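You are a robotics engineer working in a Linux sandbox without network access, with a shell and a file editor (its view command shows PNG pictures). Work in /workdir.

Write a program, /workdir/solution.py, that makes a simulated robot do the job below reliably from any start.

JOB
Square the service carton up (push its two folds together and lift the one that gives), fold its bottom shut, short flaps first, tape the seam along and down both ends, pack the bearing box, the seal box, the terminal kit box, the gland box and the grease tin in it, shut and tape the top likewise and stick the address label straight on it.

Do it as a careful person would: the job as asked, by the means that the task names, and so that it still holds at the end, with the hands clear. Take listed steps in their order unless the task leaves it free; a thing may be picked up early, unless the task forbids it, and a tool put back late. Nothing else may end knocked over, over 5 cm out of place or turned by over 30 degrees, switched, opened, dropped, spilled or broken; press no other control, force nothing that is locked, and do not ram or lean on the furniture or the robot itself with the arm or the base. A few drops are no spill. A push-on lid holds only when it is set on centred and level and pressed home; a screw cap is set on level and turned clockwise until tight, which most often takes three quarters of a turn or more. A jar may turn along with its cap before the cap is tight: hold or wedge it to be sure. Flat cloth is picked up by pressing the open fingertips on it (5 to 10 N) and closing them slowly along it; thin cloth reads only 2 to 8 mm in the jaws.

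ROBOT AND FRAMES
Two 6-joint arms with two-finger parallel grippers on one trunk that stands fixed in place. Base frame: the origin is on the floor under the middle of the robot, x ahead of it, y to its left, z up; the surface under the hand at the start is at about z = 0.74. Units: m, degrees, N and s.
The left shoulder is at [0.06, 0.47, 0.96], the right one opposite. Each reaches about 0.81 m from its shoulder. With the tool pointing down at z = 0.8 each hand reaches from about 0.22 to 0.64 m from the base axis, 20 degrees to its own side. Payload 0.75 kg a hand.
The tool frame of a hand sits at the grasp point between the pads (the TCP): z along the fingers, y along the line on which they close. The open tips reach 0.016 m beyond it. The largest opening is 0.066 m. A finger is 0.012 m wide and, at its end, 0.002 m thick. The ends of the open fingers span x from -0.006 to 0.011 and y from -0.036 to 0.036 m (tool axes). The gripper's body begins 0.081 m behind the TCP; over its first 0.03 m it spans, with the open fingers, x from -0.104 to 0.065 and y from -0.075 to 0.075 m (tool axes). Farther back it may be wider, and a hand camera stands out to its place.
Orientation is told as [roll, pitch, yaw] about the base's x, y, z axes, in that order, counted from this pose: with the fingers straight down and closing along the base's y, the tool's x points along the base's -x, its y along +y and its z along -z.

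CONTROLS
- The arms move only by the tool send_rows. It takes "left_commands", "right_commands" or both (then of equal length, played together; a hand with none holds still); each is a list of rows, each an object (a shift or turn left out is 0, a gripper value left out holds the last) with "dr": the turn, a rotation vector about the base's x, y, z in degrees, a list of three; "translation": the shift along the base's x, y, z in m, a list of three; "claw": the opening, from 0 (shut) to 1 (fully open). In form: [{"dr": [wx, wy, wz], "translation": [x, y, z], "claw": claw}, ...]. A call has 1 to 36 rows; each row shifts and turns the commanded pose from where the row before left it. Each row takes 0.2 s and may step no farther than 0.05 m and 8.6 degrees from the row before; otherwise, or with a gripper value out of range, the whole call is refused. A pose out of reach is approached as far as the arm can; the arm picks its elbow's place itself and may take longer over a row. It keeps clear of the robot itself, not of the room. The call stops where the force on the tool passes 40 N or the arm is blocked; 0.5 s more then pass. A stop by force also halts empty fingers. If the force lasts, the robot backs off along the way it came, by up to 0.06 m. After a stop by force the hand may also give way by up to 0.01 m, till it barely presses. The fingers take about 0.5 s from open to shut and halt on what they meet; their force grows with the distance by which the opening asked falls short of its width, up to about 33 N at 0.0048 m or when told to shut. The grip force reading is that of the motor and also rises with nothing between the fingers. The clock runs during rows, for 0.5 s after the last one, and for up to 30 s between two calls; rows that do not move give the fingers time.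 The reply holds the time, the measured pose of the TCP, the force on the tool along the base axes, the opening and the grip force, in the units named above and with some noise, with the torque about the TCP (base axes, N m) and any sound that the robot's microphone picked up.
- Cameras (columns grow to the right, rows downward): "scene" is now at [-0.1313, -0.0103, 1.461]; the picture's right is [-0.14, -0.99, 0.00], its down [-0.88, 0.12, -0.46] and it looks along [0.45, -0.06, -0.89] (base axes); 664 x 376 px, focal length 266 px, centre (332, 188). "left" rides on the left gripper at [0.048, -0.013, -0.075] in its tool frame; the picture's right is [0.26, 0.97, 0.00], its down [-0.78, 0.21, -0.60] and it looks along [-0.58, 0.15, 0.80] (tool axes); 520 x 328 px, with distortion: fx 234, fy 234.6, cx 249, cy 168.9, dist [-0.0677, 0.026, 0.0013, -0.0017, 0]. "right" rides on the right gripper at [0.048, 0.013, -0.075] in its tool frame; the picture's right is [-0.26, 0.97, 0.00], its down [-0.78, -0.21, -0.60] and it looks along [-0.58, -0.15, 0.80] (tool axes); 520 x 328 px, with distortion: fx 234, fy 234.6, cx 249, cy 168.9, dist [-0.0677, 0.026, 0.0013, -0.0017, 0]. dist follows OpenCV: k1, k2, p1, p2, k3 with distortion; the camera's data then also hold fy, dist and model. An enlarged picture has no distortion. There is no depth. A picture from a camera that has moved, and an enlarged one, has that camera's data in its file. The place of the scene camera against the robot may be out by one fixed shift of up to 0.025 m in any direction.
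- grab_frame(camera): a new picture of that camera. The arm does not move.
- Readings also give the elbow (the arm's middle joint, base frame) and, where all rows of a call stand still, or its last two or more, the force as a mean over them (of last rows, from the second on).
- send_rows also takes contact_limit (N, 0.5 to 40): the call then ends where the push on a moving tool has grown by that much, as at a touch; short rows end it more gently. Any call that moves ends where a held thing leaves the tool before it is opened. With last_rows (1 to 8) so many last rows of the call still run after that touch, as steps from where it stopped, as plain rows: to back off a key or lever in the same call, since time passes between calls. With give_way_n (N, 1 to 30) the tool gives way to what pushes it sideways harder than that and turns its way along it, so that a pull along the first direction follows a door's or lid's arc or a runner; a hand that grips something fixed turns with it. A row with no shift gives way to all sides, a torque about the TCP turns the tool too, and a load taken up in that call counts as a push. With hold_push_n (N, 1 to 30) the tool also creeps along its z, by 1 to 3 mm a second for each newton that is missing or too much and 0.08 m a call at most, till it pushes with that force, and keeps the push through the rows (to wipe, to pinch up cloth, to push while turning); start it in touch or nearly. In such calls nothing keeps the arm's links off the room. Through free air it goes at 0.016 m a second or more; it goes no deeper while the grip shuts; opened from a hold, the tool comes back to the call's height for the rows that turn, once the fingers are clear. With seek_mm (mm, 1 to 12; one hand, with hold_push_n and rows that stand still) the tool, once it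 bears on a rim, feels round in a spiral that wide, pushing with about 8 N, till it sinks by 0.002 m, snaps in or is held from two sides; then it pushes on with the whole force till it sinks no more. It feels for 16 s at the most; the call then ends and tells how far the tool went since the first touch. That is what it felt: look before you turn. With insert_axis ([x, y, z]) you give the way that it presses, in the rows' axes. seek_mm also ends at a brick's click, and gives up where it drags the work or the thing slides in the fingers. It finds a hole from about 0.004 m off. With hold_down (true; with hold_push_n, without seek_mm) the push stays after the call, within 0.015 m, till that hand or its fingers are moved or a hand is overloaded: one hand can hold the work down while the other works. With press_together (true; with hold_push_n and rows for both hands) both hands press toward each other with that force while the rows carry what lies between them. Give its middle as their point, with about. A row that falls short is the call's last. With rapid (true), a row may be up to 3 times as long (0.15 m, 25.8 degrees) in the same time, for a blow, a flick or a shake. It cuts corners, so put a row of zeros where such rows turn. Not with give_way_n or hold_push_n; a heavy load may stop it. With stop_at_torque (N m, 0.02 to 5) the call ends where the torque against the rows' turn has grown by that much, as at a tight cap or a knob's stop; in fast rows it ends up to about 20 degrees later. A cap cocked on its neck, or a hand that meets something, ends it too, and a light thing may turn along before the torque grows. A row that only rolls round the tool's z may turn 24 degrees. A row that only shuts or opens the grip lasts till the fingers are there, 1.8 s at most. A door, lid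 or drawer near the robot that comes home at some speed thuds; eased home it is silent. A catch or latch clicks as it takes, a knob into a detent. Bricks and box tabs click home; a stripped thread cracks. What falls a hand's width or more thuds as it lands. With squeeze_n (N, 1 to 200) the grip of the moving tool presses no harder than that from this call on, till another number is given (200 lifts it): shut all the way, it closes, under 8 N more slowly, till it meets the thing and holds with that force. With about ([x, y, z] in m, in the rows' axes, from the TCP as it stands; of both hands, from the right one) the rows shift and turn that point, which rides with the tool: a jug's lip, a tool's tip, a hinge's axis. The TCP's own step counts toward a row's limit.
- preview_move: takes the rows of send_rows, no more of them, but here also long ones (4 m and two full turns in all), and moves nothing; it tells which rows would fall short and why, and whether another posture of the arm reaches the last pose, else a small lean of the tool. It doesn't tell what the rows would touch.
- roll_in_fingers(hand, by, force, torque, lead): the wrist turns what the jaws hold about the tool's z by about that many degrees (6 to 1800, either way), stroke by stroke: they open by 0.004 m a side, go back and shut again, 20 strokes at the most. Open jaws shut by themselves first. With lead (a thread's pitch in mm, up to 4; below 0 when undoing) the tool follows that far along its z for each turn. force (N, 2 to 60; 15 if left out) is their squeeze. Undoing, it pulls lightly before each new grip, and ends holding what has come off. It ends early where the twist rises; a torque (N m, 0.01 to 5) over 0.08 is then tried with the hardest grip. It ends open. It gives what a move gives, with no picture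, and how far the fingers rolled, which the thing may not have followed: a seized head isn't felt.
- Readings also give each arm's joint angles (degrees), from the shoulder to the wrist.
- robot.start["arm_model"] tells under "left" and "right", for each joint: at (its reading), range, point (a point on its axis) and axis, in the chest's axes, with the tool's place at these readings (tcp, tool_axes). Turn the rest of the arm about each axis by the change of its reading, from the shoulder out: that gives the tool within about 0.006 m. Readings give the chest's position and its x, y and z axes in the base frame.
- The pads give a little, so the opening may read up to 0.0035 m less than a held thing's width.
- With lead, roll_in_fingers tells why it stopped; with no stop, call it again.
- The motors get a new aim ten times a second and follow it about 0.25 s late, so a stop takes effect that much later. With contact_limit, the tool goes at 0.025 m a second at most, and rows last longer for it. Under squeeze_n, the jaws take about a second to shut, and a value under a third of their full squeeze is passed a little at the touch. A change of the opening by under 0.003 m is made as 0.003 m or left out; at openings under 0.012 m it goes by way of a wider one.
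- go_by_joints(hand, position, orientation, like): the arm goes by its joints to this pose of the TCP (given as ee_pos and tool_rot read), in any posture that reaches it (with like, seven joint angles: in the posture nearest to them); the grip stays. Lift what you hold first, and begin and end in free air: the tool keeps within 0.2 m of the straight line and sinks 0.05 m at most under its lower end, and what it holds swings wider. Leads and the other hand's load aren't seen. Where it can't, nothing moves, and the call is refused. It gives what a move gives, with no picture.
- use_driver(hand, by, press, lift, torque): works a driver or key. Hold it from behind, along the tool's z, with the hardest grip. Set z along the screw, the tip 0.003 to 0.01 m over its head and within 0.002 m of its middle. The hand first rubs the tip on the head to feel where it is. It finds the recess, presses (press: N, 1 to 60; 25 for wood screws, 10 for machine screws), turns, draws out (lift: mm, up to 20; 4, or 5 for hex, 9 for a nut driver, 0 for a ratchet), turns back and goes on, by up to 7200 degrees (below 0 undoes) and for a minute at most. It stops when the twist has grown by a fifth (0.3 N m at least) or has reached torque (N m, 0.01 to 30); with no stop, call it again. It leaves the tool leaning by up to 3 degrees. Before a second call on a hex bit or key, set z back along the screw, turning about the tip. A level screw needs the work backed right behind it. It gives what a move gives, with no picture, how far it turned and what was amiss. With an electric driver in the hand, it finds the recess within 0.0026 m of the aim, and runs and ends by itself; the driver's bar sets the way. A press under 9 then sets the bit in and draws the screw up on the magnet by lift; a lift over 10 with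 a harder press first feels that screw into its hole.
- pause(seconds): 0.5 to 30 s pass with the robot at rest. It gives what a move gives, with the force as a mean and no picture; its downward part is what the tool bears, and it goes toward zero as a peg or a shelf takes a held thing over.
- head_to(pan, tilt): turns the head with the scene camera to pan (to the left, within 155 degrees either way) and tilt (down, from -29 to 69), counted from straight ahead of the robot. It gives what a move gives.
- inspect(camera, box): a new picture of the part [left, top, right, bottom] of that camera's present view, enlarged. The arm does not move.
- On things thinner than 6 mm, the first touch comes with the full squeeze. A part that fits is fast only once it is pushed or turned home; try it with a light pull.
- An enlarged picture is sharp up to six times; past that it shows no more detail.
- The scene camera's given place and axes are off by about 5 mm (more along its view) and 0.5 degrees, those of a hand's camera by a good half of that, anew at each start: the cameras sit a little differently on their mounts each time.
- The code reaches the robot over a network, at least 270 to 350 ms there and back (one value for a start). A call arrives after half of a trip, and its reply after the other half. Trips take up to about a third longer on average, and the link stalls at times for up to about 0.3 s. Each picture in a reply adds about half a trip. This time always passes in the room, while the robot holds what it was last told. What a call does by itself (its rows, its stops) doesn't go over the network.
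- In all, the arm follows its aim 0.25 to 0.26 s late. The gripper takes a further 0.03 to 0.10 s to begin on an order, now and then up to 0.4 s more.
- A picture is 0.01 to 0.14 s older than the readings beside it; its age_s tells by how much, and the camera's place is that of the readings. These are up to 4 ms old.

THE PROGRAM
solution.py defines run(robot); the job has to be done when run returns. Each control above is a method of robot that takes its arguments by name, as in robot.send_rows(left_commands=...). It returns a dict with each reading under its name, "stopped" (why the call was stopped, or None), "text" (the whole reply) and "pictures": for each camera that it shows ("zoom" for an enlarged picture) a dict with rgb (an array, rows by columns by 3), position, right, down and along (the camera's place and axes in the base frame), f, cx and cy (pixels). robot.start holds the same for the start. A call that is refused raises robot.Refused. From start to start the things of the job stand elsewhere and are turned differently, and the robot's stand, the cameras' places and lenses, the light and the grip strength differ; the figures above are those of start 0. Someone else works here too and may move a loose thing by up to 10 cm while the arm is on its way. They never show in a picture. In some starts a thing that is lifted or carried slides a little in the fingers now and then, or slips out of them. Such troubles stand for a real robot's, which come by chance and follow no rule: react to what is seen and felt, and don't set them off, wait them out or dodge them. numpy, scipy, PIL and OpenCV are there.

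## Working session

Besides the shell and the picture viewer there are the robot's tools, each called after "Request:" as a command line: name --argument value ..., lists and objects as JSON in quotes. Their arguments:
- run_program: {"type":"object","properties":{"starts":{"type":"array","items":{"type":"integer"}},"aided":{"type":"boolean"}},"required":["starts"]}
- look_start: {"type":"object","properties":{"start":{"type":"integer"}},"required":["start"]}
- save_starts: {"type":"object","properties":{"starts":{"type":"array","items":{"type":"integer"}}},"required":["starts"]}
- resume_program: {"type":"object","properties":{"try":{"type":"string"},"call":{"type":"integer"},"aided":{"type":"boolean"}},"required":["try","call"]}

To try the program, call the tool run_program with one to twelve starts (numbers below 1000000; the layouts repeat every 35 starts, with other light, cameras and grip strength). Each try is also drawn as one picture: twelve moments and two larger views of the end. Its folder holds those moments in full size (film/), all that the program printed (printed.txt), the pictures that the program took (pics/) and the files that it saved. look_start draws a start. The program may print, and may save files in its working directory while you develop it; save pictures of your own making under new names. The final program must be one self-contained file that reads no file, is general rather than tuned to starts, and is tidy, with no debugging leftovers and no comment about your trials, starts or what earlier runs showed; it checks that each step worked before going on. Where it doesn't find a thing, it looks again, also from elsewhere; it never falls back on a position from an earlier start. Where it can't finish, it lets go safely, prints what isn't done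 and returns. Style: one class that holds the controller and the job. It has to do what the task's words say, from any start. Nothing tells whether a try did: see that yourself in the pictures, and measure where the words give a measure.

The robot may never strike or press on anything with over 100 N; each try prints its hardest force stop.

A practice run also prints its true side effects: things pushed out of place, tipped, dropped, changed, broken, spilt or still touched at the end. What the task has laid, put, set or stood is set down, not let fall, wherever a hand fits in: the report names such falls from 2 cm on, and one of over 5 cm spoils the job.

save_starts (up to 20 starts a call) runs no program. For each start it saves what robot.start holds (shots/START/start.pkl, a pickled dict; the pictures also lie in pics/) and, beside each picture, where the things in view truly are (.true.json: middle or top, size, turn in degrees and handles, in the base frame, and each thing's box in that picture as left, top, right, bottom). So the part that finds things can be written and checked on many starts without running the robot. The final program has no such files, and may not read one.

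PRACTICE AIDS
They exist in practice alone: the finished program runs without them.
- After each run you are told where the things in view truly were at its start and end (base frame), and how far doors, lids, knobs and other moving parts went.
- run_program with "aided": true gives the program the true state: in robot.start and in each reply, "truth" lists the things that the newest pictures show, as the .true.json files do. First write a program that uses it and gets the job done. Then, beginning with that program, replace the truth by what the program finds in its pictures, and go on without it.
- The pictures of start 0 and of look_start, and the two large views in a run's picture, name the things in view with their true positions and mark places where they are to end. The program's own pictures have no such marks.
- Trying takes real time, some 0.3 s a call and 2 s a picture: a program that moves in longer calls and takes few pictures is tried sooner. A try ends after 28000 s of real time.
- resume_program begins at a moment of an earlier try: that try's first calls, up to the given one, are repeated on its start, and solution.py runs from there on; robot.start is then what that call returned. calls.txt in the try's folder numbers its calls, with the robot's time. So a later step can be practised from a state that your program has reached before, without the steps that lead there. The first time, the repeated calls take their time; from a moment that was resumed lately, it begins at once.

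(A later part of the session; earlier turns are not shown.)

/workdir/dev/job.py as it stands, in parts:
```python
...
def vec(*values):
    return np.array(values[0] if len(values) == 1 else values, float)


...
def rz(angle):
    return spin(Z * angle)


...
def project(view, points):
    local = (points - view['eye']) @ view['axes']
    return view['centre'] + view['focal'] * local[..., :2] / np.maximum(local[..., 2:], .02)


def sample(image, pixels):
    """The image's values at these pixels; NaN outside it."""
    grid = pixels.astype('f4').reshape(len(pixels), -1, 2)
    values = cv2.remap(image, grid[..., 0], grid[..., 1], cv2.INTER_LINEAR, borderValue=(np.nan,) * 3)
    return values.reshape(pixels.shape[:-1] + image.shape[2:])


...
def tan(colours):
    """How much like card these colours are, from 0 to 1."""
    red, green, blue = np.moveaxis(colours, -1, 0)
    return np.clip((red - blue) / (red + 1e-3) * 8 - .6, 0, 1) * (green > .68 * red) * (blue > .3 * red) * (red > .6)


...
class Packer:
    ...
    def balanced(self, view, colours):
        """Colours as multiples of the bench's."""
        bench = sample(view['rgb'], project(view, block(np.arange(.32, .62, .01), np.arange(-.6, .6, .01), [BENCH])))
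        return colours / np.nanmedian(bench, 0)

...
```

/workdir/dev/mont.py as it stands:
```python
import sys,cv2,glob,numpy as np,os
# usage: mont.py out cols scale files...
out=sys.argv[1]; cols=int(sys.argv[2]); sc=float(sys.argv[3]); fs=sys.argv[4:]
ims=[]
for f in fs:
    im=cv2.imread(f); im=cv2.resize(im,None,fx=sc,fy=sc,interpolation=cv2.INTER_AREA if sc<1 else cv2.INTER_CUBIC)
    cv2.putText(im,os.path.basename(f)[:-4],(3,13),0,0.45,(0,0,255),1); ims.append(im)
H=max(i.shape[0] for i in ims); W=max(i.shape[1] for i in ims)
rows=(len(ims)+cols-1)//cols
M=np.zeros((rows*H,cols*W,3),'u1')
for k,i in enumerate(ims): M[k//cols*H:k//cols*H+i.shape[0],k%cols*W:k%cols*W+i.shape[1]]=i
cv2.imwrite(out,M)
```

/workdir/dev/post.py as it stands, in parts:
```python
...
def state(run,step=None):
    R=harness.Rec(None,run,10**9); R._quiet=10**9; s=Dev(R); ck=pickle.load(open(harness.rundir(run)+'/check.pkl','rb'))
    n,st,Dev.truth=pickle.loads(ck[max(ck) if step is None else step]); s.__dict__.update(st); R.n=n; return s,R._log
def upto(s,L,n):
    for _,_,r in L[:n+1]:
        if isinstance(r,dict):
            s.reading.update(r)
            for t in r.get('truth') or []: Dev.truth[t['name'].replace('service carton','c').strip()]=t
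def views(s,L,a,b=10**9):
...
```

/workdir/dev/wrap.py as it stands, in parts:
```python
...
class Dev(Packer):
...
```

Request:
run_program --starts '[3,12,16,22,23,10,5,14]' --aided true

```text
start 3: the program ran to its end; ended at 183 s after 75 calls; force stops 0; side effects: none; picture: runs/086_start3/film.png
truly, at the start (base frame, m): service carton middle [0.383, -0.044, 0.742], turned -78.0 degrees; bearing box middle [0.301, 0.198, 0.757], turned -79.0 degrees; service carton inside top [0.34, -0.054, 0.828], turned -78.0 degrees; seal box middle [0.471, 0.362, 0.752], turned 91.0 degrees; terminal kit box middle [0.399, 0.159, 0.758], turned 70.0 degrees; gland box middle [0.325, 0.336, 0.756], turned -97.0 degrees; grease tin middle [0.258, -0.345, 0.758], turned -90.0 degrees; address label middle [0.568, 0.11, 0.815], turned -59.0 degrees; service carton front bottom flap middle [0.292, -0.064, 0.742], turned to 0.0 degrees (shut 90.0, open 0.0); service carton left bottom flap middle [0.288, -0.029, 0.749], turned to 0.0 degrees (shut 90.0, open 0.0); service carton left wall middle [0.376, -0.01, 0.749], turned to 2.0 degrees (shut 90.0, open 0.0); service carton back bottom flap middle [0.328, -0.23, 0.752], turned to 0.0 degrees (shut 90.0, open 0.0); service carton back wall middle [0.42, -0.21, 0.752], turned to 178.0 degrees (shut 90.0, open 0.0); service carton front top flap middle [0.475, -0.024, 0.742], turned to 0.0 degrees (shut 90.0, open 0.0); service carton left top flap middle [0.463, 0.009, 0.749], turned to 0.0 degrees (shut 90.0, open 0.0); service carton back top flap middle [0.511, -0.19, 0.752], turned to 0.0 degrees (shut 90.0, open 0.0)
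truly, at the end (base frame, m): bearing box middle [0.301, 0.198, 0.757], turned -79.0 degrees; service carton inside top [0.34, -0.054, 0.828], turned -78.0 degrees; seal box middle [0.471, 0.362, 0.752], turned 91.0 degrees; terminal kit box middle [0.399, 0.159, 0.758], turned 70.0 degrees; gland box middle [0.325, 0.336, 0.756], turned -97.0 degrees; grease tin middle [0.258, -0.345, 0.758], turned -90.0 degrees; address label middle [0.568, 0.11, 0.815], turned -59.0 degrees; service carton back bottom flap middle [0.328, -0.23, 0.752], turned to 0.0 degrees (shut 90.0, open 0.0); service carton back wall middle [0.42, -0.21, 0.752], turned to 178.0 degrees (shut 90.0, open 0.0); service carton back top flap middle [0.511, -0.19, 0.752], turned to 0.0 degrees (shut 90.0, open 0.0); service carton front bottom flap middle [0.292, -0.064, 0.742], turned to 0.0 degrees (shut 90.0, open 0.0); red tape gun middle [0.477, -0.42, 0.769], turned -15.0 degrees; parcel tape roll middle [0.44, 0.465, 0.764], turned -90.0 degrees; service carton left bottom flap middle [0.288, -0.029, 0.749], turned to 0.0 degrees (shut 90.0, open 0.0)
truly, parts that move: service carton front bottom flap turns from 90 (shut) to 0 (open) degrees: 0 at the start, 0 to 0 on the way, 0 at the end; service carton left bottom flap turns from 90 (shut) to 0 (open) degrees: 0 at the start, 0 to 0 on the way, 0 at the end; service carton left wall turns from 90 (shut) to 0 (open) degrees: 2 at the start, 2 to 2 on the way, 2 at the end; service carton back bottom flap turns from 90 (shut) to 0 (open) degrees: 0 at the start, 0 to 0 on the way, 0 at the end; service carton back wall turns from 90 (shut) to 0 (open) degrees: 178 at the start, 178 to 178 on the way, 178 at the end; service carton front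 top flap turns from 90 (shut) to 0 (open) degrees: 0 at the start, 0 to 0 on the way, 0 at the end; service carton left top flap turns from 90 (shut) to 0 (open) degrees: 0 at the start, 0 to 0 on the way, 0 at the end; service carton back top flap turns from 90 (shut) to 0 (open) degrees: 0 at the start, 0 to 0 on the way, 0 at the end
TROUBLE square the carton up done

start 12: the program ran to its end; ended at 180 s after 74 calls; force stops 0; side effects: none; picture: runs/086_start12/film.png
truly, at the start (base frame, m): service carton middle [0.446, 0.031, 0.742], turned -102.0 degrees; bearing box middle [0.272, 0.27, 0.757], turned 100.0 degrees; service carton inside top [0.403, 0.041, 0.828], turned -102.0 degrees; seal box middle [0.377, 0.403, 0.752], turned -51.0 degrees; terminal kit box middle [0.421, 0.272, 0.758], turned 141.0 degrees; gland box middle [0.274, 0.358, 0.756], turned -54.0 degrees; grease tin middle [0.269, -0.336, 0.758], turned -92.0 degrees; address label middle [0.538, 0.267, 0.815], turned -114.0 degrees; parcel tape roll middle [0.44, 0.515, 0.764], turned -90.0 degrees; service carton back bottom flap middle [0.318, -0.115, 0.752], turned to 0.0 degrees (shut 90.0, open 0.0); service carton front bottom flap middle [0.354, 0.051, 0.742], turned to 0.0 degrees (shut 90.0, open 0.0); service carton left bottom flap middle [0.366, 0.084, 0.749], turned to 0.0 degrees (shut 90.0, open 0.0); label feeder middle [0.562, 0.256, 0.777], turned -114.0 degrees; service carton back wall middle [0.41, -0.135, 0.752], turned to 178.0 degrees (shut 90.0, open 0.0); service carton left wall middle [0.454, 0.065, 0.749], turned to 2.0 degrees (shut 90.0, open 0.0); service carton back top flap middle [0.502, -0.155, 0.752], turned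 to 0.0 degrees (shut 90.0, open 0.0)
truly, at the end (base frame, m): service carton middle [0.446, 0.031, 0.742], turned -102.0 degrees; bearing box middle [0.272, 0.27, 0.757], turned 100.0 degrees; service carton inside top [0.403, 0.041, 0.828], turned -102.0 degrees; seal box middle [0.377, 0.403, 0.752], turned -51.0 degrees; terminal kit box middle [0.421, 0.272, 0.758], turned 141.0 degrees; gland box middle [0.274, 0.358, 0.756], turned -54.0 degrees; grease tin middle [0.269, -0.336, 0.758], turned -92.0 degrees; address label middle [0.538, 0.267, 0.815], turned -114.0 degrees; service carton back bottom flap middle [0.318, -0.115, 0.752], turned to 0.0 degrees (shut 90.0, open 0.0); service carton right wall middle [0.402, -0.169, 0.745], turned to 2.0 degrees (shut 90.0, open 0.0); service carton back wall middle [0.41, -0.135, 0.752], turned to 178.0 degrees (shut 90.0, open 0.0); red tape gun middle [0.458, -0.386, 0.769], turned 28.0 degrees; service carton left bottom flap middle [0.366, 0.084, 0.749], turned to 0.0 degrees (shut 90.0, open 0.0); service carton right top flap middle [0.49, -0.188, 0.745], turned to -0.0 degrees (shut 90.0, open 0.0); service carton back top flap middle [0.502, -0.155, 0.752], turned to 0.0 degrees (shut 90.0, open 0.0); service carton front bottom flap middle [0.354, 0.051, 0.742], turned to 0.0 degrees (shut 90.0, open 0.0)
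truly, parts that move: service carton back bottom flap turns from 90 (shut) to 0 (open) degrees: 0 at the start, 0 to 0 on the way, 0 at the end; service carton front bottom flap turns from 90 (shut) to 0 (open) degrees: 0 at the start, 0 to 0 on the way, 0 at the end; service carton left bottom flap turns from 90 (shut) to 0 (open) degrees: 0 at the start, 0 to 0 on the way, 0 at the end; service carton back wall turns from 90 (shut) to 0 (open) degrees: 178 at the start, 178 to 178 on the way, 178 at the end; service carton left wall turns from 90 (shut) to 0 (open) degrees: 2 at the start, 2 to 2 on the way, 2 at the end; service carton back top flap turns from 90 (shut) to 0 (open) degrees: 0 at the start, 0 to 0 on the way, 0 at the end; service carton front top flap turns from 90 (shut) to 0 (open) degrees: 0 at the start, 0 to 0 on the way, 0 at the end; service carton left top flap turns from 90 (shut) to 0 (open) degrees: 0 at the start, 0 to 0 on the way, 0 at the end
TROUBLE square the carton up done

start 16: the program ran to its end; ended at 199 s after 76 calls; force stops 0; side effects: none; picture: runs/086_start16/film.png
truly, at the start (base frame, m): service carton middle [0.49, -0.065, 0.742], turned -90.0 degrees; bearing box middle [0.336, 0.121, 0.757], turned -9.0 degrees; service carton inside top [0.445, -0.065, 0.828], turned -90.0 degrees; seal box middle [0.593, 0.292, 0.752], turned -4.0 degrees; terminal kit box middle [0.491, 0.163, 0.758], turned -69.0 degrees; gland box middle [0.385, 0.31, 0.756], turned 14.0 degrees; grease tin middle [0.37, -0.42, 0.758], turned -90.0 degrees; address label middle [0.64, 0.18, 0.815], turned -90.0 degrees; service carton front bottom flap middle [0.396, -0.065, 0.742], turned to 0.0 degrees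 (shut 90.0, open 0.0); service carton left bottom flap middle [0.4, -0.03, 0.749], turned to 0.0 degrees (shut 90.0, open 0.0); service carton back bottom flap middle [0.396, -0.235, 0.752], turned to 0.0 degrees (shut 90.0, open 0.0); service carton left wall middle [0.49, -0.03, 0.749], turned to 2.0 degrees (shut 90.0, open 0.0); service carton back wall middle [0.49, -0.235, 0.752], turned to 178.0 degrees (shut 90.0, open 0.0); service carton left top flap middle [0.58, -0.03, 0.749], turned to 0.0 degrees (shut 90.0, open 0.0); service carton front top flap middle [0.584, -0.065, 0.742], turned to 0.0 degrees (shut 90.0, open 0.0); service carton back top flap middle [0.584, -0.235, 0.752], turned to 0.0 degrees (shut 90.0, open 0.0)
truly, at the end (base frame, m): bearing box middle [0.336, 0.121, 0.757], turned -9.0 degrees; service carton inside top [0.445, -0.065, 0.828], turned -90.0 degrees; seal box middle [0.593, 0.292, 0.752], turned -4.0 degrees; terminal kit box middle [0.491, 0.163, 0.758], turned -69.0 degrees; gland box middle [0.385, 0.31, 0.756], turned 14.0 degrees; grease tin middle [0.37, -0.42, 0.758], turned -90.0 degrees; address label middle [0.64, 0.18, 0.815], turned -90.0 degrees; service carton back bottom flap middle [0.396, -0.235, 0.752], turned to 0.0 degrees (shut 90.0, open 0.0); service carton back wall middle [0.49, -0.235, 0.752], turned to 178.0 degrees (shut 90.0, open 0.0); service carton front bottom flap middle [0.396, -0.065, 0.742], turned to 0.0 degrees (shut 90.0, open 0.0)
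truly, parts that move: service carton front bottom flap turns from 90 (shut) to 0 (open) degrees: 0 at the start, 0 to 0 on the way, 0 at the end; service carton left bottom flap turns from 90 (shut) to 0 (open) degrees: 0 at the start, 0 to 0 on the way, 0 at the end; service carton back bottom flap turns from 90 (shut) to 0 (open) degrees: 0 at the start, 0 to 0 on the way, 0 at the end; service carton left wall turns from 90 (shut) to 0 (open) degrees: 2 at the start, 2 to 2 on the way, 2 at the end; service carton back wall turns from 90 (shut) to 0 (open) degrees: 178 at the start, 178 to 178 on the way, 178 at the end; service carton left top flap turns from 90 (shut) to 0 (open) degrees: 0 at the start, 0 to 0 on the way, 0 at the end; service carton front top flap turns from 90 (shut) to 0 (open) degrees: 0 at the start, 0 to 0 on the way, 0 at the end; service carton back top flap turns from 90 (shut) to 0 (open) degrees: 0 at the start, 0 to 0 on the way, 0 at the end
TROUBLE square the carton up done

start 22: the program ran to its end; ended at 8 s after 5 calls; force stops 0; side effects: none; picture: runs/086_start22/film.png
truly, at the start (base frame, m): service carton middle [0.468, 0.151, 0.742], turned -101.0 degrees; bearing box middle [0.329, 0.31, 0.757], turned -56.0 degrees; service carton inside top [0.424, 0.16, 0.828], turned -101.0 degrees; seal box middle [0.328, 0.411, 0.752], turned 161.0 degrees; terminal kit box middle [0.432, 0.358, 0.758], turned -9.0 degrees; gland box middle [0.436, 0.493, 0.756], turned -68.0 degrees; grease tin middle [0.307, -0.217, 0.758], turned -65.0 degrees; address label middle [0.612, 0.404, 0.815], turned -78.0 degrees; service carton back bottom flap middle [0.344, 0.002, 0.752], turned to 0.0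 degrees (shut 90.0, open 0.0); service carton front bottom flap middle [0.376, 0.169, 0.742], turned to 0.0 degrees (shut 90.0, open 0.0); service carton back wall middle [0.436, -0.016, 0.752], turned to 178.0 degrees (shut 90.0, open 0.0); service carton left bottom flap middle [0.386, 0.203, 0.749], turned to 0.0 degrees (shut 90.0, open 0.0); service carton left wall middle [0.475, 0.186, 0.749], turned to 2.0 degrees (shut 90.0, open 0.0); service carton back top flap middle [0.528, -0.033, 0.752], turned to 0.0 degrees (shut 90.0, open 0.0); parcel tape roll middle [0.49, 0.615, 0.764], turned -90.0 degrees; service carton front top flap middle [0.56, 0.134, 0.742], turned to 0.0 degrees (shut 90.0, open 0.0)
truly, at the end (base frame, m): service carton middle [0.468, 0.151, 0.742], turned -101.0 degrees; bearing box middle [0.329, 0.31, 0.757], turned -56.0 degrees; service carton inside top [0.424, 0.16, 0.828], turned -101.0 degrees; seal box middle [0.328, 0.411, 0.752], turned 161.0 degrees; terminal kit box middle [0.432, 0.358, 0.758], turned -9.0 degrees; gland box middle [0.436, 0.493, 0.756], turned -68.0 degrees; grease tin middle [0.307, -0.217, 0.758], turned -65.0 degrees; address label middle [0.612, 0.404, 0.815], turned -78.0 degrees; parcel tape roll middle [0.45, -0.515, 0.764], turned -90.0 degrees; parcel tape roll middle [0.49, 0.615, 0.764], turned -90.0 degrees; service carton left bottom flap middle [0.386, 0.203, 0.749], turned to 0.0 degrees (shut 90.0, open 0.0)
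truly, parts that move: service carton back bottom flap turns from 90 (shut) to 0 (open) degrees: 0 at the start, 0 to 0 on the way, 0 at the end; service carton front bottom flap turns from 90 (shut) to 0 (open) degrees: 0 at the start, 0 to 0 on the way, 0 at the end; service carton back wall turns from 90 (shut) to 0 (open) degrees: 178 at the start, 178 to 178 on the way, 178 at the end; service carton left bottom flap turns from 90 (shut) to 0 (open) degrees: 0 at the start, 0 to 0 on the way, 0 at the end; service carton left wall turns from 90 (shut) to 0 (open) degrees: 2 at the start, 2 to 2 on the way, 2 at the end; service carton back top flap turns from 90 (shut) to 0 (open) degrees: 0 at the start, 0 to 0 on the way, 0 at the end; service carton front top flap turns from 90 (shut) to 0 (open) degrees: 0 at the start, 0 to 0 on the way, 0 at the end; service carton left top flap turns from 90 (shut) to 0 (open) degrees: 0 at the start, 0 to 0 on the way, 0 at the end
TROUBLE find the carton the flat carton is not in sight

start 23: the program ran to its end; ended at 184 s after 73 calls; force stops 0; side effects: none; picture: runs/086_start23/film.png
truly, at the start (base frame, m): service carton middle [0.39, 0.035, 0.742], turned -90.0 degrees; bearing box middle [0.262, 0.295, 0.757], turned 37.0 degrees; service carton inside top [0.345, 0.035, 0.828], turned -90.0 degrees; seal box middle [0.309, 0.405, 0.752], turned 7.0 degrees; terminal kit box middle [0.358, 0.211, 0.758], turned 73.0 degrees; gland box middle [0.444, 0.39, 0.756], turned -108.0 degrees; grease tin middle [0.27, -0.32, 0.758], turned -90.0 degrees; address label middle [0.54, 0.28, 0.815], turned -90.0 degrees; label feeder middle [0.566, 0.28, 0.777], turned -90.0 degrees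; parcel tape roll middle [0.44, 0.515, 0.764], turned -90.0 degrees; service carton front bottom flap middle [0.296, 0.035, 0.742], turned to 0.0 degrees (shut 90.0, open 0.0); service carton left bottom flap middle [0.3, 0.07, 0.749], turned to 0.0 degrees (shut 90.0, open 0.0); service carton back bottom flap middle [0.296, -0.135, 0.752], turned to 0.0 degrees (shut 90.0, open 0.0); service carton left wall middle [0.39, 0.07, 0.749], turned to 2.0 degrees (shut 90.0, open 0.0); service carton back wall middle [0.39, -0.135, 0.752], turned to 178.0 degrees (shut 90.0, open 0.0); service carton left top flap middle [0.48, 0.07, 0.749], turned to 0.0 degrees (shut 90.0, open 0.0)
truly, at the end (base frame, m): bearing box middle [0.262, 0.295, 0.757], turned 37.0 degrees; service carton inside top [0.345, 0.035, 0.828], turned -90.0 degrees; seal box middle [0.309, 0.405, 0.752], turned 7.0 degrees; terminal kit box middle [0.358, 0.211, 0.758], turned 73.0 degrees; gland box middle [0.444, 0.39, 0.756], turned -108.0 degrees; grease tin middle [0.27, -0.32, 0.758], turned -90.0 degrees; address label middle [0.54, 0.28, 0.815], turned -90.0 degrees; service carton back bottom flap middle [0.296, -0.135, 0.752], turned to 0.0 degrees (shut 90.0, open 0.0); red tape gun middle [0.414, -0.386, 0.769], turned 10.0 degrees; service carton right wall middle [0.39, -0.17, 0.745], turned to 2.0 degrees (shut 90.0, open 0.0); service carton back wall middle [0.39, -0.135, 0.752], turned to 178.0 degrees (shut 90.0, open 0.0); service carton left bottom flap middle [0.3, 0.07, 0.749], turned to 0.0 degrees (shut 90.0, open 0.0); service carton right top flap middle [0.48, -0.17, 0.745], turned to -0.0 degrees (shut 90.0, open 0.0); service carton left wall middle [0.39, 0.07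, 0.749], turned to 2.0 degrees (shut 90.0, open 0.0); service carton back top flap middle [0.484, -0.135, 0.752], turned to 0.0 degrees (shut 90.0, open 0.0); label feeder middle [0.566, 0.28, 0.777], turned -90.0 degrees
truly, parts that move: service carton front bottom flap turns from 90 (shut) to 0 (open) degrees: 0 at the start, 0 to 0 on the way, 0 at the end; service carton left bottom flap turns from 90 (shut) to 0 (open) degrees: 0 at the start, 0 to 0 on the way, 0 at the end; service carton back bottom flap turns from 90 (shut) to 0 (open) degrees: 0 at the start, 0 to 0 on the way, 0 at the end; service carton left wall turns from 90 (shut) to 0 (open) degrees: 2 at the start, 2 to 2 on the way, 2 at the end; service carton back wall turns from 90 (shut) to 0 (open) degrees: 178 at the start, 178 to 178 on the way, 178 at the end; service carton left top flap turns from 90 (shut) to 0 (open) degrees: 0 at the start, 0 to 0 on the way, 0 at the end; service carton front top flap turns from 90 (shut) to 0 (open) degrees: 0 at the start, 0 to 0 on the way, 0 at the end; service carton back top flap turns from 90 (shut) to 0 (open) degrees: 0 at the start, 0 to 0 on the way, 0 at the end
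TROUBLE square the carton up done

start 10: the program ran to its end; ended at 203 s after 76 calls; force stops 0; side effects: none; picture: runs/086_start10/film.png
truly, at the start (base frame, m): bearing box middle [0.328, 0.156, 0.757], turned -68.0 degrees; service carton inside top [0.407, -0.087, 0.828], turned -104.0 degrees; seal box middle [0.343, 0.243, 0.752], turned -69.0 degrees; terminal kit box middle [0.448, 0.191, 0.758], turned 81.0 degrees; gland box middle [0.634, 0.267, 0.756], turned 133.0 degrees; grease tin middle [0.3, -0.436, 0.758], turned -89.0 degrees; address label middle [0.576, 0.138, 0.815], turned -95.0 degrees; service carton back bottom flap middle [0.319, -0.24, 0.752], turned to 0.0 degrees (shut 90.0, open 0.0); service carton front bottom flap middle [0.359, -0.075, 0.742], turned to 0.0 degrees (shut 90.0, open 0.0); service carton left bottom flap middle [0.371, -0.042, 0.749], turned to 0.0 degrees (shut 90.0, open 0.0); service carton back wall middle [0.411, -0.262, 0.752], turned to 178.0 degrees (shut 90.0, open 0.0); service carton left wall middle [0.459, -0.063, 0.749], turned to 2.0 degrees (shut 90.0, open 0.0); service carton back top flap middle [0.502, -0.284, 0.752], turned to 0.0 degrees (shut 90.0, open 0.0); service carton front top flap middle [0.542, -0.119, 0.742], turned to 0.0 degrees (shut 90.0, open 0.0); service carton left top flap middle [0.546, -0.084, 0.749], turned to 0.0 degrees (shut 90.0, open 0.0); parcel tape roll middle [0.49, 0.415, 0.764], turned -90.0 degrees
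truly, at the end (base frame, m): bearing box middle [0.328, 0.156, 0.757], turned -68.0 degrees; service carton inside top [0.407, -0.087, 0.828], turned -104.0 degrees; seal box middle [0.343, 0.243, 0.752], turned -69.0 degrees; terminal kit box middle [0.448, 0.191, 0.758], turned 81.0 degrees; gland box middle [0.634, 0.267, 0.756], turned 133.0 degrees; grease tin middle [0.3, -0.436, 0.758], turned -89.0 degrees; address label middle [0.576, 0.138, 0.815], turned -95.0 degrees; service carton back bottom flap middle [0.319, -0.24, 0.752], turned to 0.0 degrees (shut 90.0, open 0.0); service carton back wall middle [0.411, -0.262, 0.752], turned to 178.0 degrees (shut 90.0, open 0.0); service carton back top flap middle [0.502, -0.284, 0.752], turned to 0.0 degrees (shut 90.0, open 0.0); service carton front bottom flap middle [0.359, -0.075, 0.742], turned to 0.0 degrees (shut 90.0, open 0.0); service carton left bottom flap middle [0.371, -0.042, 0.749], turned to 0.0 degrees (shut 90.0, open 0.0); parcel tape roll middle [0.49, 0.415, 0.764], turned -90.0 degrees
truly, parts that move: service carton back bottom flap turns from 90 (shut) to 0 (open) degrees: 0 at the start, 0 to 0 on the way, 0 at the end; service carton front bottom flap turns from 90 (shut) to 0 (open) degrees: 0 at the start, 0 to 0 on the way, 0 at the end; service carton left bottom flap turns from 90 (shut) to 0 (open) degrees: 0 at the start, 0 to 0 on the way, 0 at the end; service carton back wall turns from 90 (shut) to 0 (open) degrees: 178 at the start, 178 to 178 on the way, 178 at the end; service carton left wall turns from 90 (shut) to 0 (open) degrees: 2 at the start, 2 to 2 on the way, 2 at the end; service carton back top flap turns from 90 (shut) to 0 (open) degrees: 0 at the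 start, 0 to 0 on the way, 0 at the end; service carton front top flap turns from 90 (shut) to 0 (open) degrees: 0 at the start, 0 to 0 on the way, 0 at the end; service carton left top flap turns from 90 (shut) to 0 (open) degrees: 0 at the start, 0 to 0 on the way, 0 at the end
TROUBLE square the carton up done

start 5: the program ran to its end; ended at 194 s after 75 calls; force stops 0; side effects: none; picture: runs/086_start5/film.png
truly, at the start (base frame, m): service carton middle [0.438, -0.051, 0.742], turned -90.0 degrees; bearing box middle [0.411, 0.154, 0.757], turned 45.0 degrees; service carton inside top [0.393, -0.051, 0.828], turned -90.0 degrees; seal box middle [0.429, 0.295, 0.752], turned 166.0 degrees; terminal kit box middle [0.554, 0.199, 0.758], turned -22.0 degrees; gland box middle [0.598, 0.343, 0.756], turned 84.0 degrees; grease tin middle [0.47, -0.403, 0.758], turned -115.0 degrees; address label middle [0.664, 0.208, 0.815], turned -82.0 degrees; parcel tape roll middle [0.54, 0.465, 0.764], turned -90.0 degrees; service carton left bottom flap middle [0.348, -0.016, 0.749], turned to 0.0 degrees (shut 90.0, open 0.0); service carton front bottom flap middle [0.344, -0.051, 0.742], turned to 0.0 degrees (shut 90.0, open 0.0); label feeder middle [0.69, 0.211, 0.777], turned -82.0 degrees; service carton left wall middle [0.438, -0.016, 0.749], turned to 2.0 degrees (shut 90.0, open 0.0); service carton back bottom flap middle [0.344, -0.221, 0.752], turned to 0.0 degrees (shut 90.0, open 0.0); service carton left top flap middle [0.528, -0.016, 0.749], turned to 0.0 degrees (shut 90.0, open 0.0); service carton back wall middle [0.438, -0.221, 0.752], turned to 178.0 degrees (shut 90.0, open 0.0)
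truly, at the end (base frame, m): bearing box middle [0.411, 0.154, 0.757], turned 45.0 degrees; service carton inside top [0.393, -0.051, 0.828], turned -90.0 degrees; seal box middle [0.429, 0.295, 0.752], turned 166.0 degrees; terminal kit box middle [0.554, 0.199, 0.758], turned -22.0 degrees; gland box middle [0.598, 0.343, 0.756], turned 84.0 degrees; grease tin middle [0.47, -0.403, 0.758], turned -115.0 degrees; address label middle [0.664, 0.208, 0.815], turned -82.0 degrees; service carton back bottom flap middle [0.344, -0.221, 0.752], turned to 0.0 degrees (shut 90.0, open 0.0); service carton back wall middle [0.438, -0.221, 0.752], turned to 178.0 degrees (shut 90.0, open 0.0); service carton back top flap middle [0.532, -0.221, 0.752], turned to 0.0 degrees (shut 90.0, open 0.0); service carton front bottom flap middle [0.344, -0.051, 0.742], turned to 0.0 degrees (shut 90.0, open 0.0); service carton left bottom flap middle [0.348, -0.016, 0.749], turned to 0.0 degrees (shut 90.0, open 0.0)
truly, parts that move: service carton left bottom flap turns from 90 (shut) to 0 (open) degrees: 0 at the start, 0 to 0 on the way, 0 at the end; service carton front bottom flap turns from 90 (shut) to 0 (open) degrees: 0 at the start, 0 to 0 on the way, 0 at the end; service carton left wall turns from 90 (shut) to 0 (open) degrees: 2 at the start, 2 to 2 on the way, 2 at the end; service carton back bottom flap turns from 90 (shut) to 0 (open) degrees: 0 at the start, 0 to 0 on the way, 0 at the end; service carton left top flap turns from 90 (shut) to 0 (open) degrees: 0 at the start, 0 to 0 on the way, 0 at the end; service carton back wall turns from 90 (shut) to 0 (open) degrees: 178 at the start, 178 to 178 on the way, 178 at the end; service carton front top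 flap turns from 90 (shut) to 0 (open) degrees: 0 at the start, 0 to 0 on the way, 0 at the end; service carton back top flap turns from 90 (shut) to 0 (open) degrees: 0 at the start, 0 to 0 on the way, 0 at the end
TROUBLE square the carton up done

start 14: the program ran to its end; ended at 203 s after 75 calls; force stops 0; side effects: none; picture: runs/086_start14/film.png
truly, at the start (base frame, m): service carton middle [0.49, -0.065, 0.742], turned -90.0 degrees; bearing box middle [0.413, 0.163, 0.757], turned 69.0 degrees; service carton inside top [0.445, -0.065, 0.828], turned -90.0 degrees; seal box middle [0.393, 0.3, 0.752], turned 41.0 degrees; terminal kit box middle [0.5, 0.28, 0.758], turned -106.0 degrees; gland box middle [0.605, 0.297, 0.756], turned -28.0 degrees; grease tin middle [0.37, -0.42, 0.758], turned -90.0 degrees; address label middle [0.64, 0.18, 0.815], turned -90.0 degrees; service carton back bottom flap middle [0.396, -0.235, 0.752], turned to 0.0 degrees (shut 90.0, open 0.0); service carton front bottom flap middle [0.396, -0.065, 0.742], turned to 0.0 degrees (shut 90.0, open 0.0); service carton back wall middle [0.49, -0.235, 0.752], turned to 178.0 degrees (shut 90.0, open 0.0); service carton left bottom flap middle [0.4, -0.03, 0.749], turned to 0.0 degrees (shut 90.0, open 0.0); service carton left wall middle [0.49, -0.03, 0.749], turned to 2.0 degrees (shut 90.0, open 0.0); service carton back top flap middle [0.584, -0.235, 0.752], turned to 0.0 degrees (shut 90.0, open 0.0); service carton front top flap middle [0.584, -0.065, 0.742], turned to 0.0 degrees (shut 90.0, open 0.0); service carton left top flap middle [0.58, -0.03, 0.749], turned to 0.0 degrees (shut 90.0, open 0.0)
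truly, at the end (base frame, m): bearing box middle [0.413, 0.163, 0.757], turned 69.0 degrees; service carton inside top [0.445, -0.065, 0.828], turned -90.0 degrees; seal box middle [0.393, 0.3, 0.752], turned 41.0 degrees; terminal kit box middle [0.5, 0.28, 0.758], turned -106.0 degrees; gland box middle [0.605, 0.297, 0.756], turned -28.0 degrees; grease tin middle [0.37, -0.42, 0.758], turned -90.0 degrees; address label middle [0.64, 0.18, 0.815], turned -90.0 degrees; service carton back bottom flap middle [0.396, -0.235, 0.752], turned to 0.0 degrees (shut 90.0, open 0.0); service carton back wall middle [0.49, -0.235, 0.752], turned to 178.0 degrees (shut 90.0, open 0.0); service carton front bottom flap middle [0.396, -0.065, 0.742], turned to 0.0 degrees (shut 90.0, open 0.0); service carton left bottom flap middle [0.4, -0.03, 0.749], turned to 0.0 degrees (shut 90.0, open 0.0)
truly, parts that move: service carton back bottom flap turns from 90 (shut) to 0 (open) degrees: 0 at the start, 0 to 0 on the way, 0 at the end; service carton front bottom flap turns from 90 (shut) to 0 (open) degrees: 0 at the start, 0 to 0 on the way, 0 at the end; service carton back wall turns from 90 (shut) to 0 (open) degrees: 178 at the start, 178 to 178 on the way, 178 at the end; service carton left bottom flap turns from 90 (shut) to 0 (open) degrees: 0 at the start, 0 to 0 on the way, 0 at the end; service carton left wall turns from 90 (shut) to 0 (open) degrees: 2 at the start, 2 to 2 on the way, 2 at the end; service carton back top flap turns from 90 (shut) to 0 (open) degrees: 0 at the start, 0 to 0 on the way, 0 at the end; service carton front top flap turns from 90 (shut) to 0 (open) degrees: 0 at the start, 0 to 0 on the way, 0 at the end; service carton left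 top flap turns from 90 (shut) to 0 (open) degrees: 0 at the start, 0 to 0 on the way, 0 at the end
TROUBLE square the carton up done
```

```bash
cd /workdir; for s in 3 12 16 22 23 10 5 14; do grep -h "flat\|calibr" runs/086_start$s/dbg.txt | cut -c1-150; done; python3 dev/mont.py dev/v.png 3 0.75 $(for s in 3 12 16 23 10 5 14; do ls runs/086_start$s/pics/*zoom*.png | sort -V | sed -n 2p; done) $(ls runs/086_start22/pics/*scene*.png | tail -1) $(ls runs/086_start23/pics/*scene*.png | tail -1)
```

```text
[4] flat [400m -40m -78] 683m
[47] calibrated [380m -45m -77.8] [570m 940m 910m 780m 790m 910m 860m 950m 890m 830m 950m 730m 840m 860m 890m 780m 840m 770m 780m] left:[-23m -410m 11
[4] flat [468m 32m -102] 895m
[46] calibrated [446m 27m -102.4] [780m 910m 810m 680m 770m 750m 780m 850m 830m 880m 910m 920m 810m 860m 800m 780m 920m 850m 820m] left:[1.5 -274m -30
[4] flat [492m -64m -90] 899m
[48] calibrated [495m -63m -89.5] [640m 930m 840m 840m 820m 820m 880m 800m 880m 940m 990m 870m 800m 1 860m 790m 710m 780m 890m] left:[593m -310m 380m 
[4] flat [636m -312m -48] 211m
[4] TROUBLE the flat carton is not in sight [1134 668 660]
[4] flat [404m 36m -90] 854m
[45] calibrated [387m 34m -89.4] [660m 770m 710m 710m 870m 700m 760m 750m 800m 690m 820m 760m 720m 750m 740m 660m 810m 680m 840m] left:[135m -191m -35
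[4] flat [460m -96m -102] 859m
[48] calibrated [451m -94m -102.9] [740m 870m 950m 760m 820m 800m 790m 990m 930m 840m 980m 800m 850m 800m 850m 880m 800m 910m 850m] left:[21m -205m -1
[4] flat [452m -44m -90] 892m
[47] calibrated [438m -52m -90] [730m 910m 820m 870m 740m 860m 910m 820m 800m 770m 890m 800m 750m 860m 720m 830m 740m 780m 750m] left:[-851m -155m 134
[4] flat [500m -64m -90] 844m
[47] calibrated [488m -73m -90.2] [720m 920m 810m 860m 810m 880m 820m 930m 880m 820m 880m 890m 810m 750m 770m 790m 720m 830m 1] left:[-111m -158m -11m
```

View /workdir/dev/v.png

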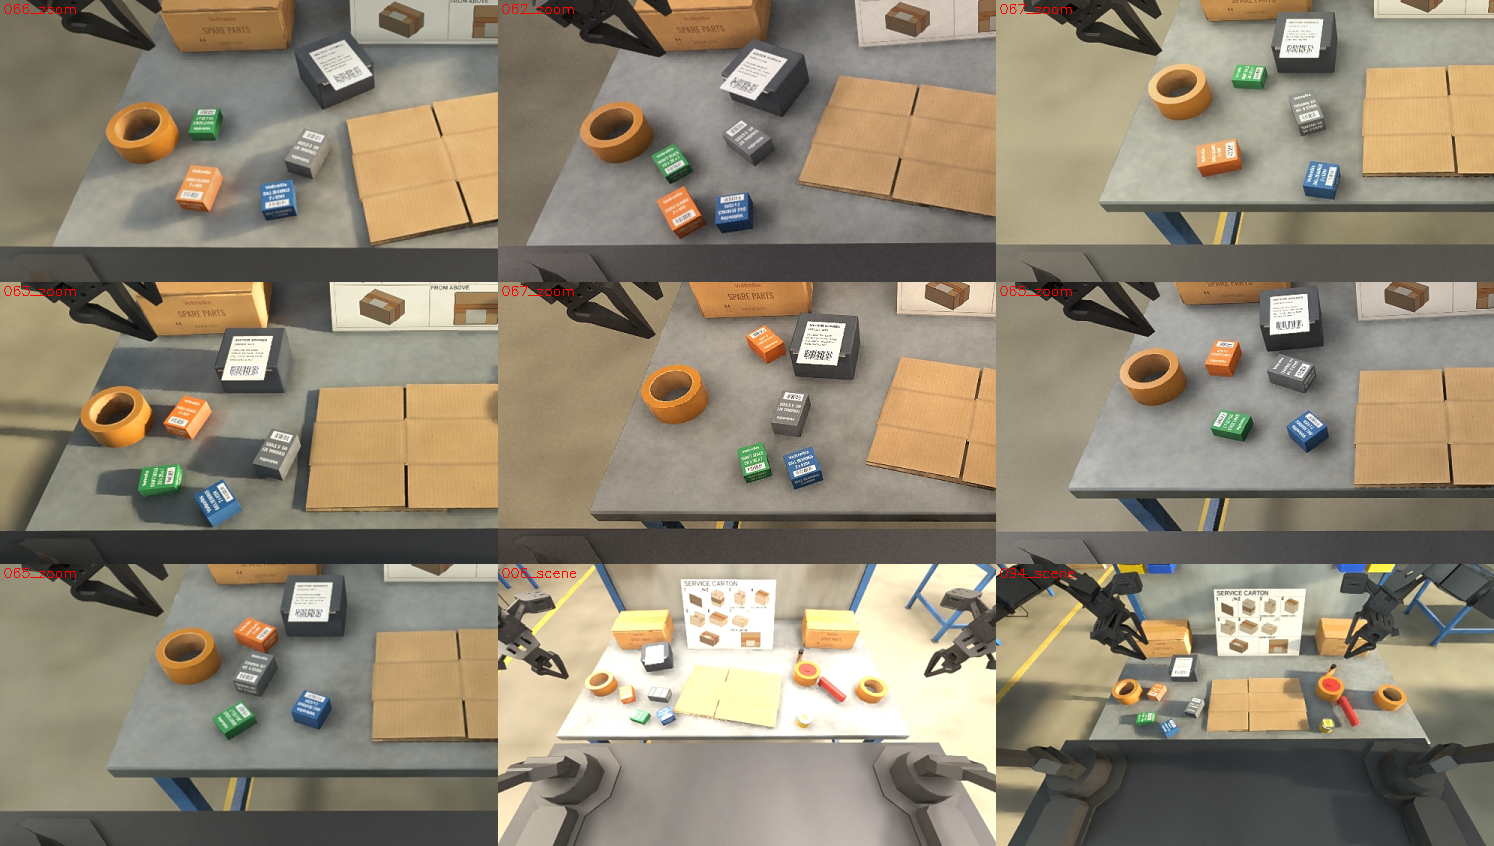

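```bash
cd /workdir; ls runs/086_start3/pics/*.png | sort -V | tail -22 | xargs -n1 basename | tr '\n' ' '; python3 dev/mont.py dev/v.png 5 0.58 $(for s in 3 23 16 12; do ls runs/086_start$s/pics/*left*.png | sort -V | tail -5; done)
```

```text
046_right.png 050_right.png 053_right.png 055_right.png 058_right.png 062_right.png 065_scene.png 066_zoom.png 067_zoom.png 068_zoom.png 070_left.png 073_zoom.png 075_left.png 078_zoom.png 080_left.png 082_zoom.png 085_left.png 088_zoom.png 090_right.png 092_zoom.png 095_left.png 097_scene.png 
```

View /workdir/dev/v.png

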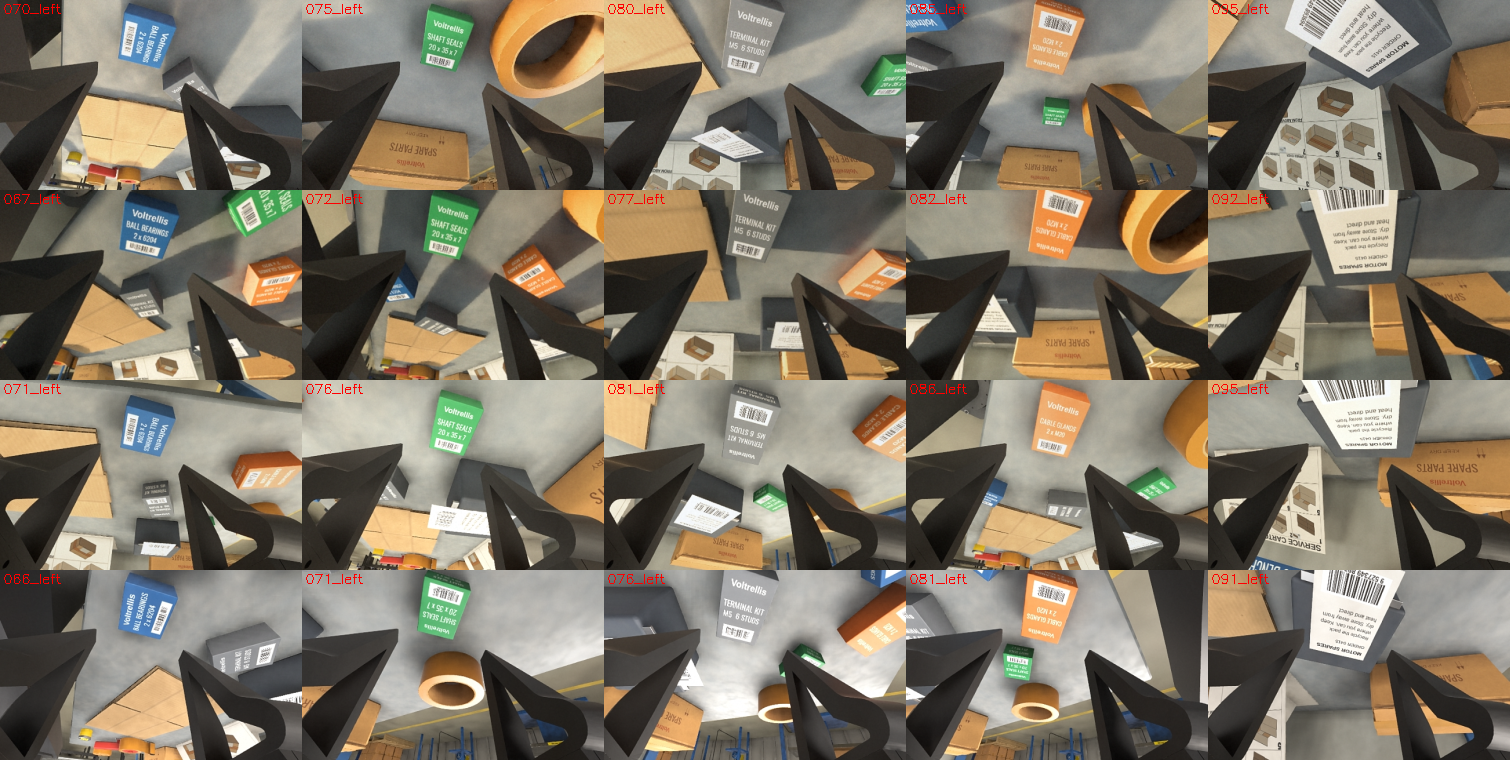

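```bash
cd /workdir; cat > dev/items_data.py <<'E'
import sys; sys.path.insert(0,'/workdir/dev')
from post import *
NAMES=('bearing box','seal box','terminal kit box','gland box','grease tin','address label')
out={}
for n in (3,12,16,23,10,5,14):
    s,L=state(f'086_start{n}'); a=s.robot.n; upto(s,L,len(L)); V=views(s,L,a); V=list(V.values())
    T=Dev.truth; d=dict(scene=V[0],left=V[1],right=V[2],truth=dict(T),overview=s.overview,error=s.error,off=s.carton-vec(*T['c']['centre'][:2],T['c']['yaw']))
    for i,name in enumerate(NAMES): d[name]=V[3+2*i:5+2*i]
    out[n]=d
pickle.dump(out,open('/workdir/dev/items.pkl','wb'))
rows=[]
for n,d in out.items():
    row=[]
    for name in NAMES:
        t=d['truth'][name]; g=np.arange(-.05,.05,.0005)*(1.4 if 'label' in name else 1); P=np.dstack([*np.meshgrid(g,-g),np.zeros((200,200))])@rz(t['yaw']).T+vec(*t['centre'][:2],t['foot_top_z'][1])+np.r_[d['off'][:2],0]
        v=d[name][1 if 'label' not in name else 0]; row.append(np.nan_to_num(sample(v['rgb'],project(v,P))))
    rows.append(np.hstack(row))
cv2.imwrite('/workdir/dev/v.png',np.vstack(rows[:5])[:,:,::-1])
E
python3 dev/items_data.py
```

```text
[ WARN:0@2.133] global loadsave.cpp:1063 imwrite_ Unsupported depth image for selected encoder is fallbacked to CV_8U.
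```

View /workdir/dev/v.png

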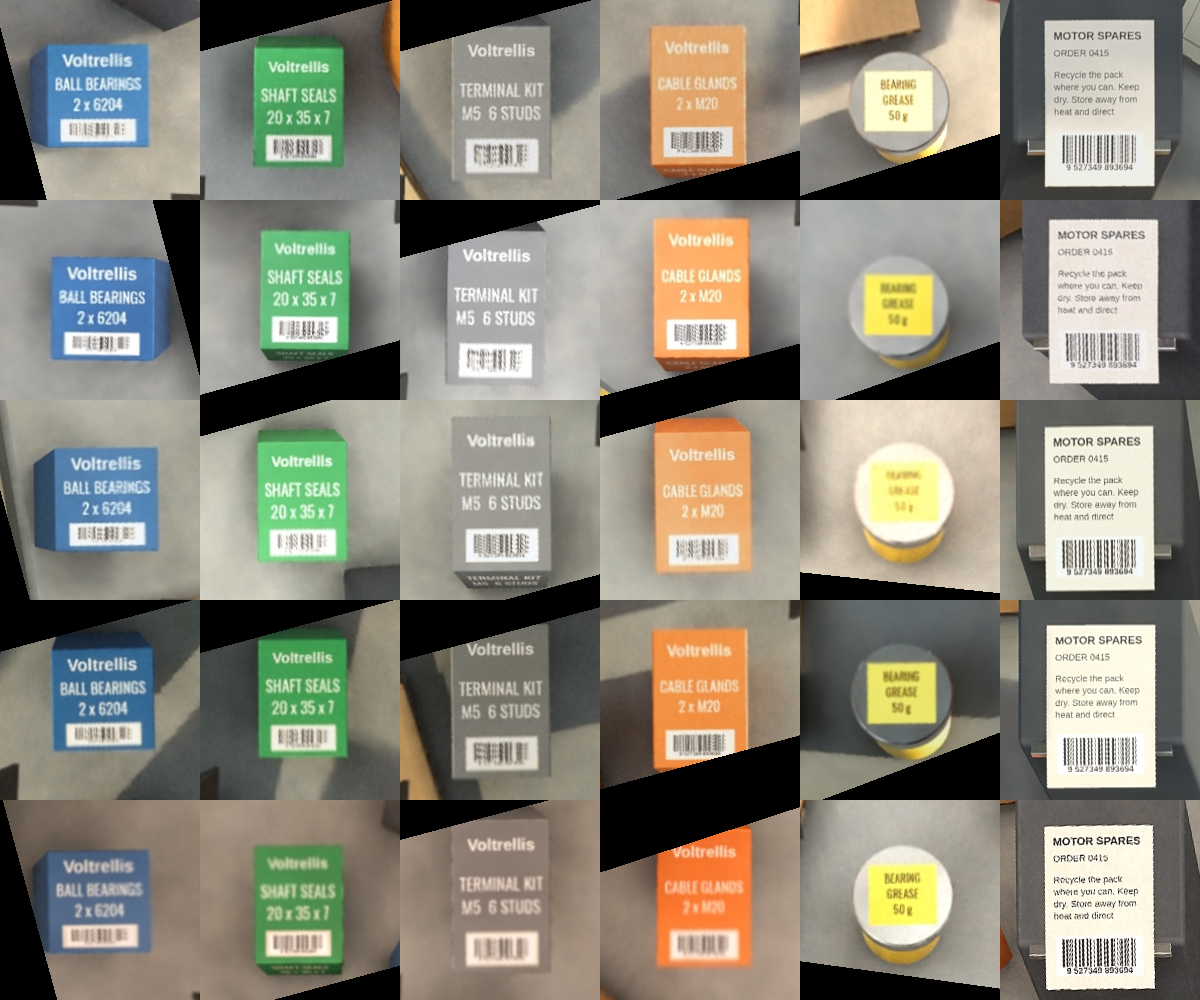

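```bash
cd /workdir; cat > dev/t22.py <<'E'
import sys; sys.path.insert(0,'/workdir/dev')
from post import *
s,L=state('086_start22'); V=views(s,L,0); v=list(V.values())[0]
for p in ((.46,.1,.75),(.45,-.05,.75),(.3,-.1,.74),(.6,-.2,.74),(.4,.55,.74)): c=sample(v['rgb'],project(v,vec([p]))); print(p,c,s.balanced(v,c),tan(s.balanced(v,c)))
cv2.imwrite('/workdir/dev/v.png',cv2.resize(np.vstack([v['rgb'][:,:,::-1],np.repeat(tan(s.balanced(v,v['rgb']))[:,:,None],3,2)*255]).astype('u1'),None,fx=1.3,fy=1.3))
E
python3 dev/t22.py
```

```text
(0.46, 0.1, 0.75) [[254.805 254.805 195.203]] [[1.001 1.002 0.958]] [0.]
(0.45, -0.05, 0.75) [[254.312 254.834 196.459]] [[0.999 1.002 0.965]] [0.]
(0.3, -0.1, 0.74) [[255.    254.623 200.235]] [[1.002 1.001 0.983]] [0.]
(0.6, -0.2, 0.74) [[253.301 247.805 233.156]] [[0.995 0.975 1.145]] [0.]
(0.4, 0.55, 0.74) [[255.    253.625 236.156]] [[1.002 0.998 1.159]] [0.]
```

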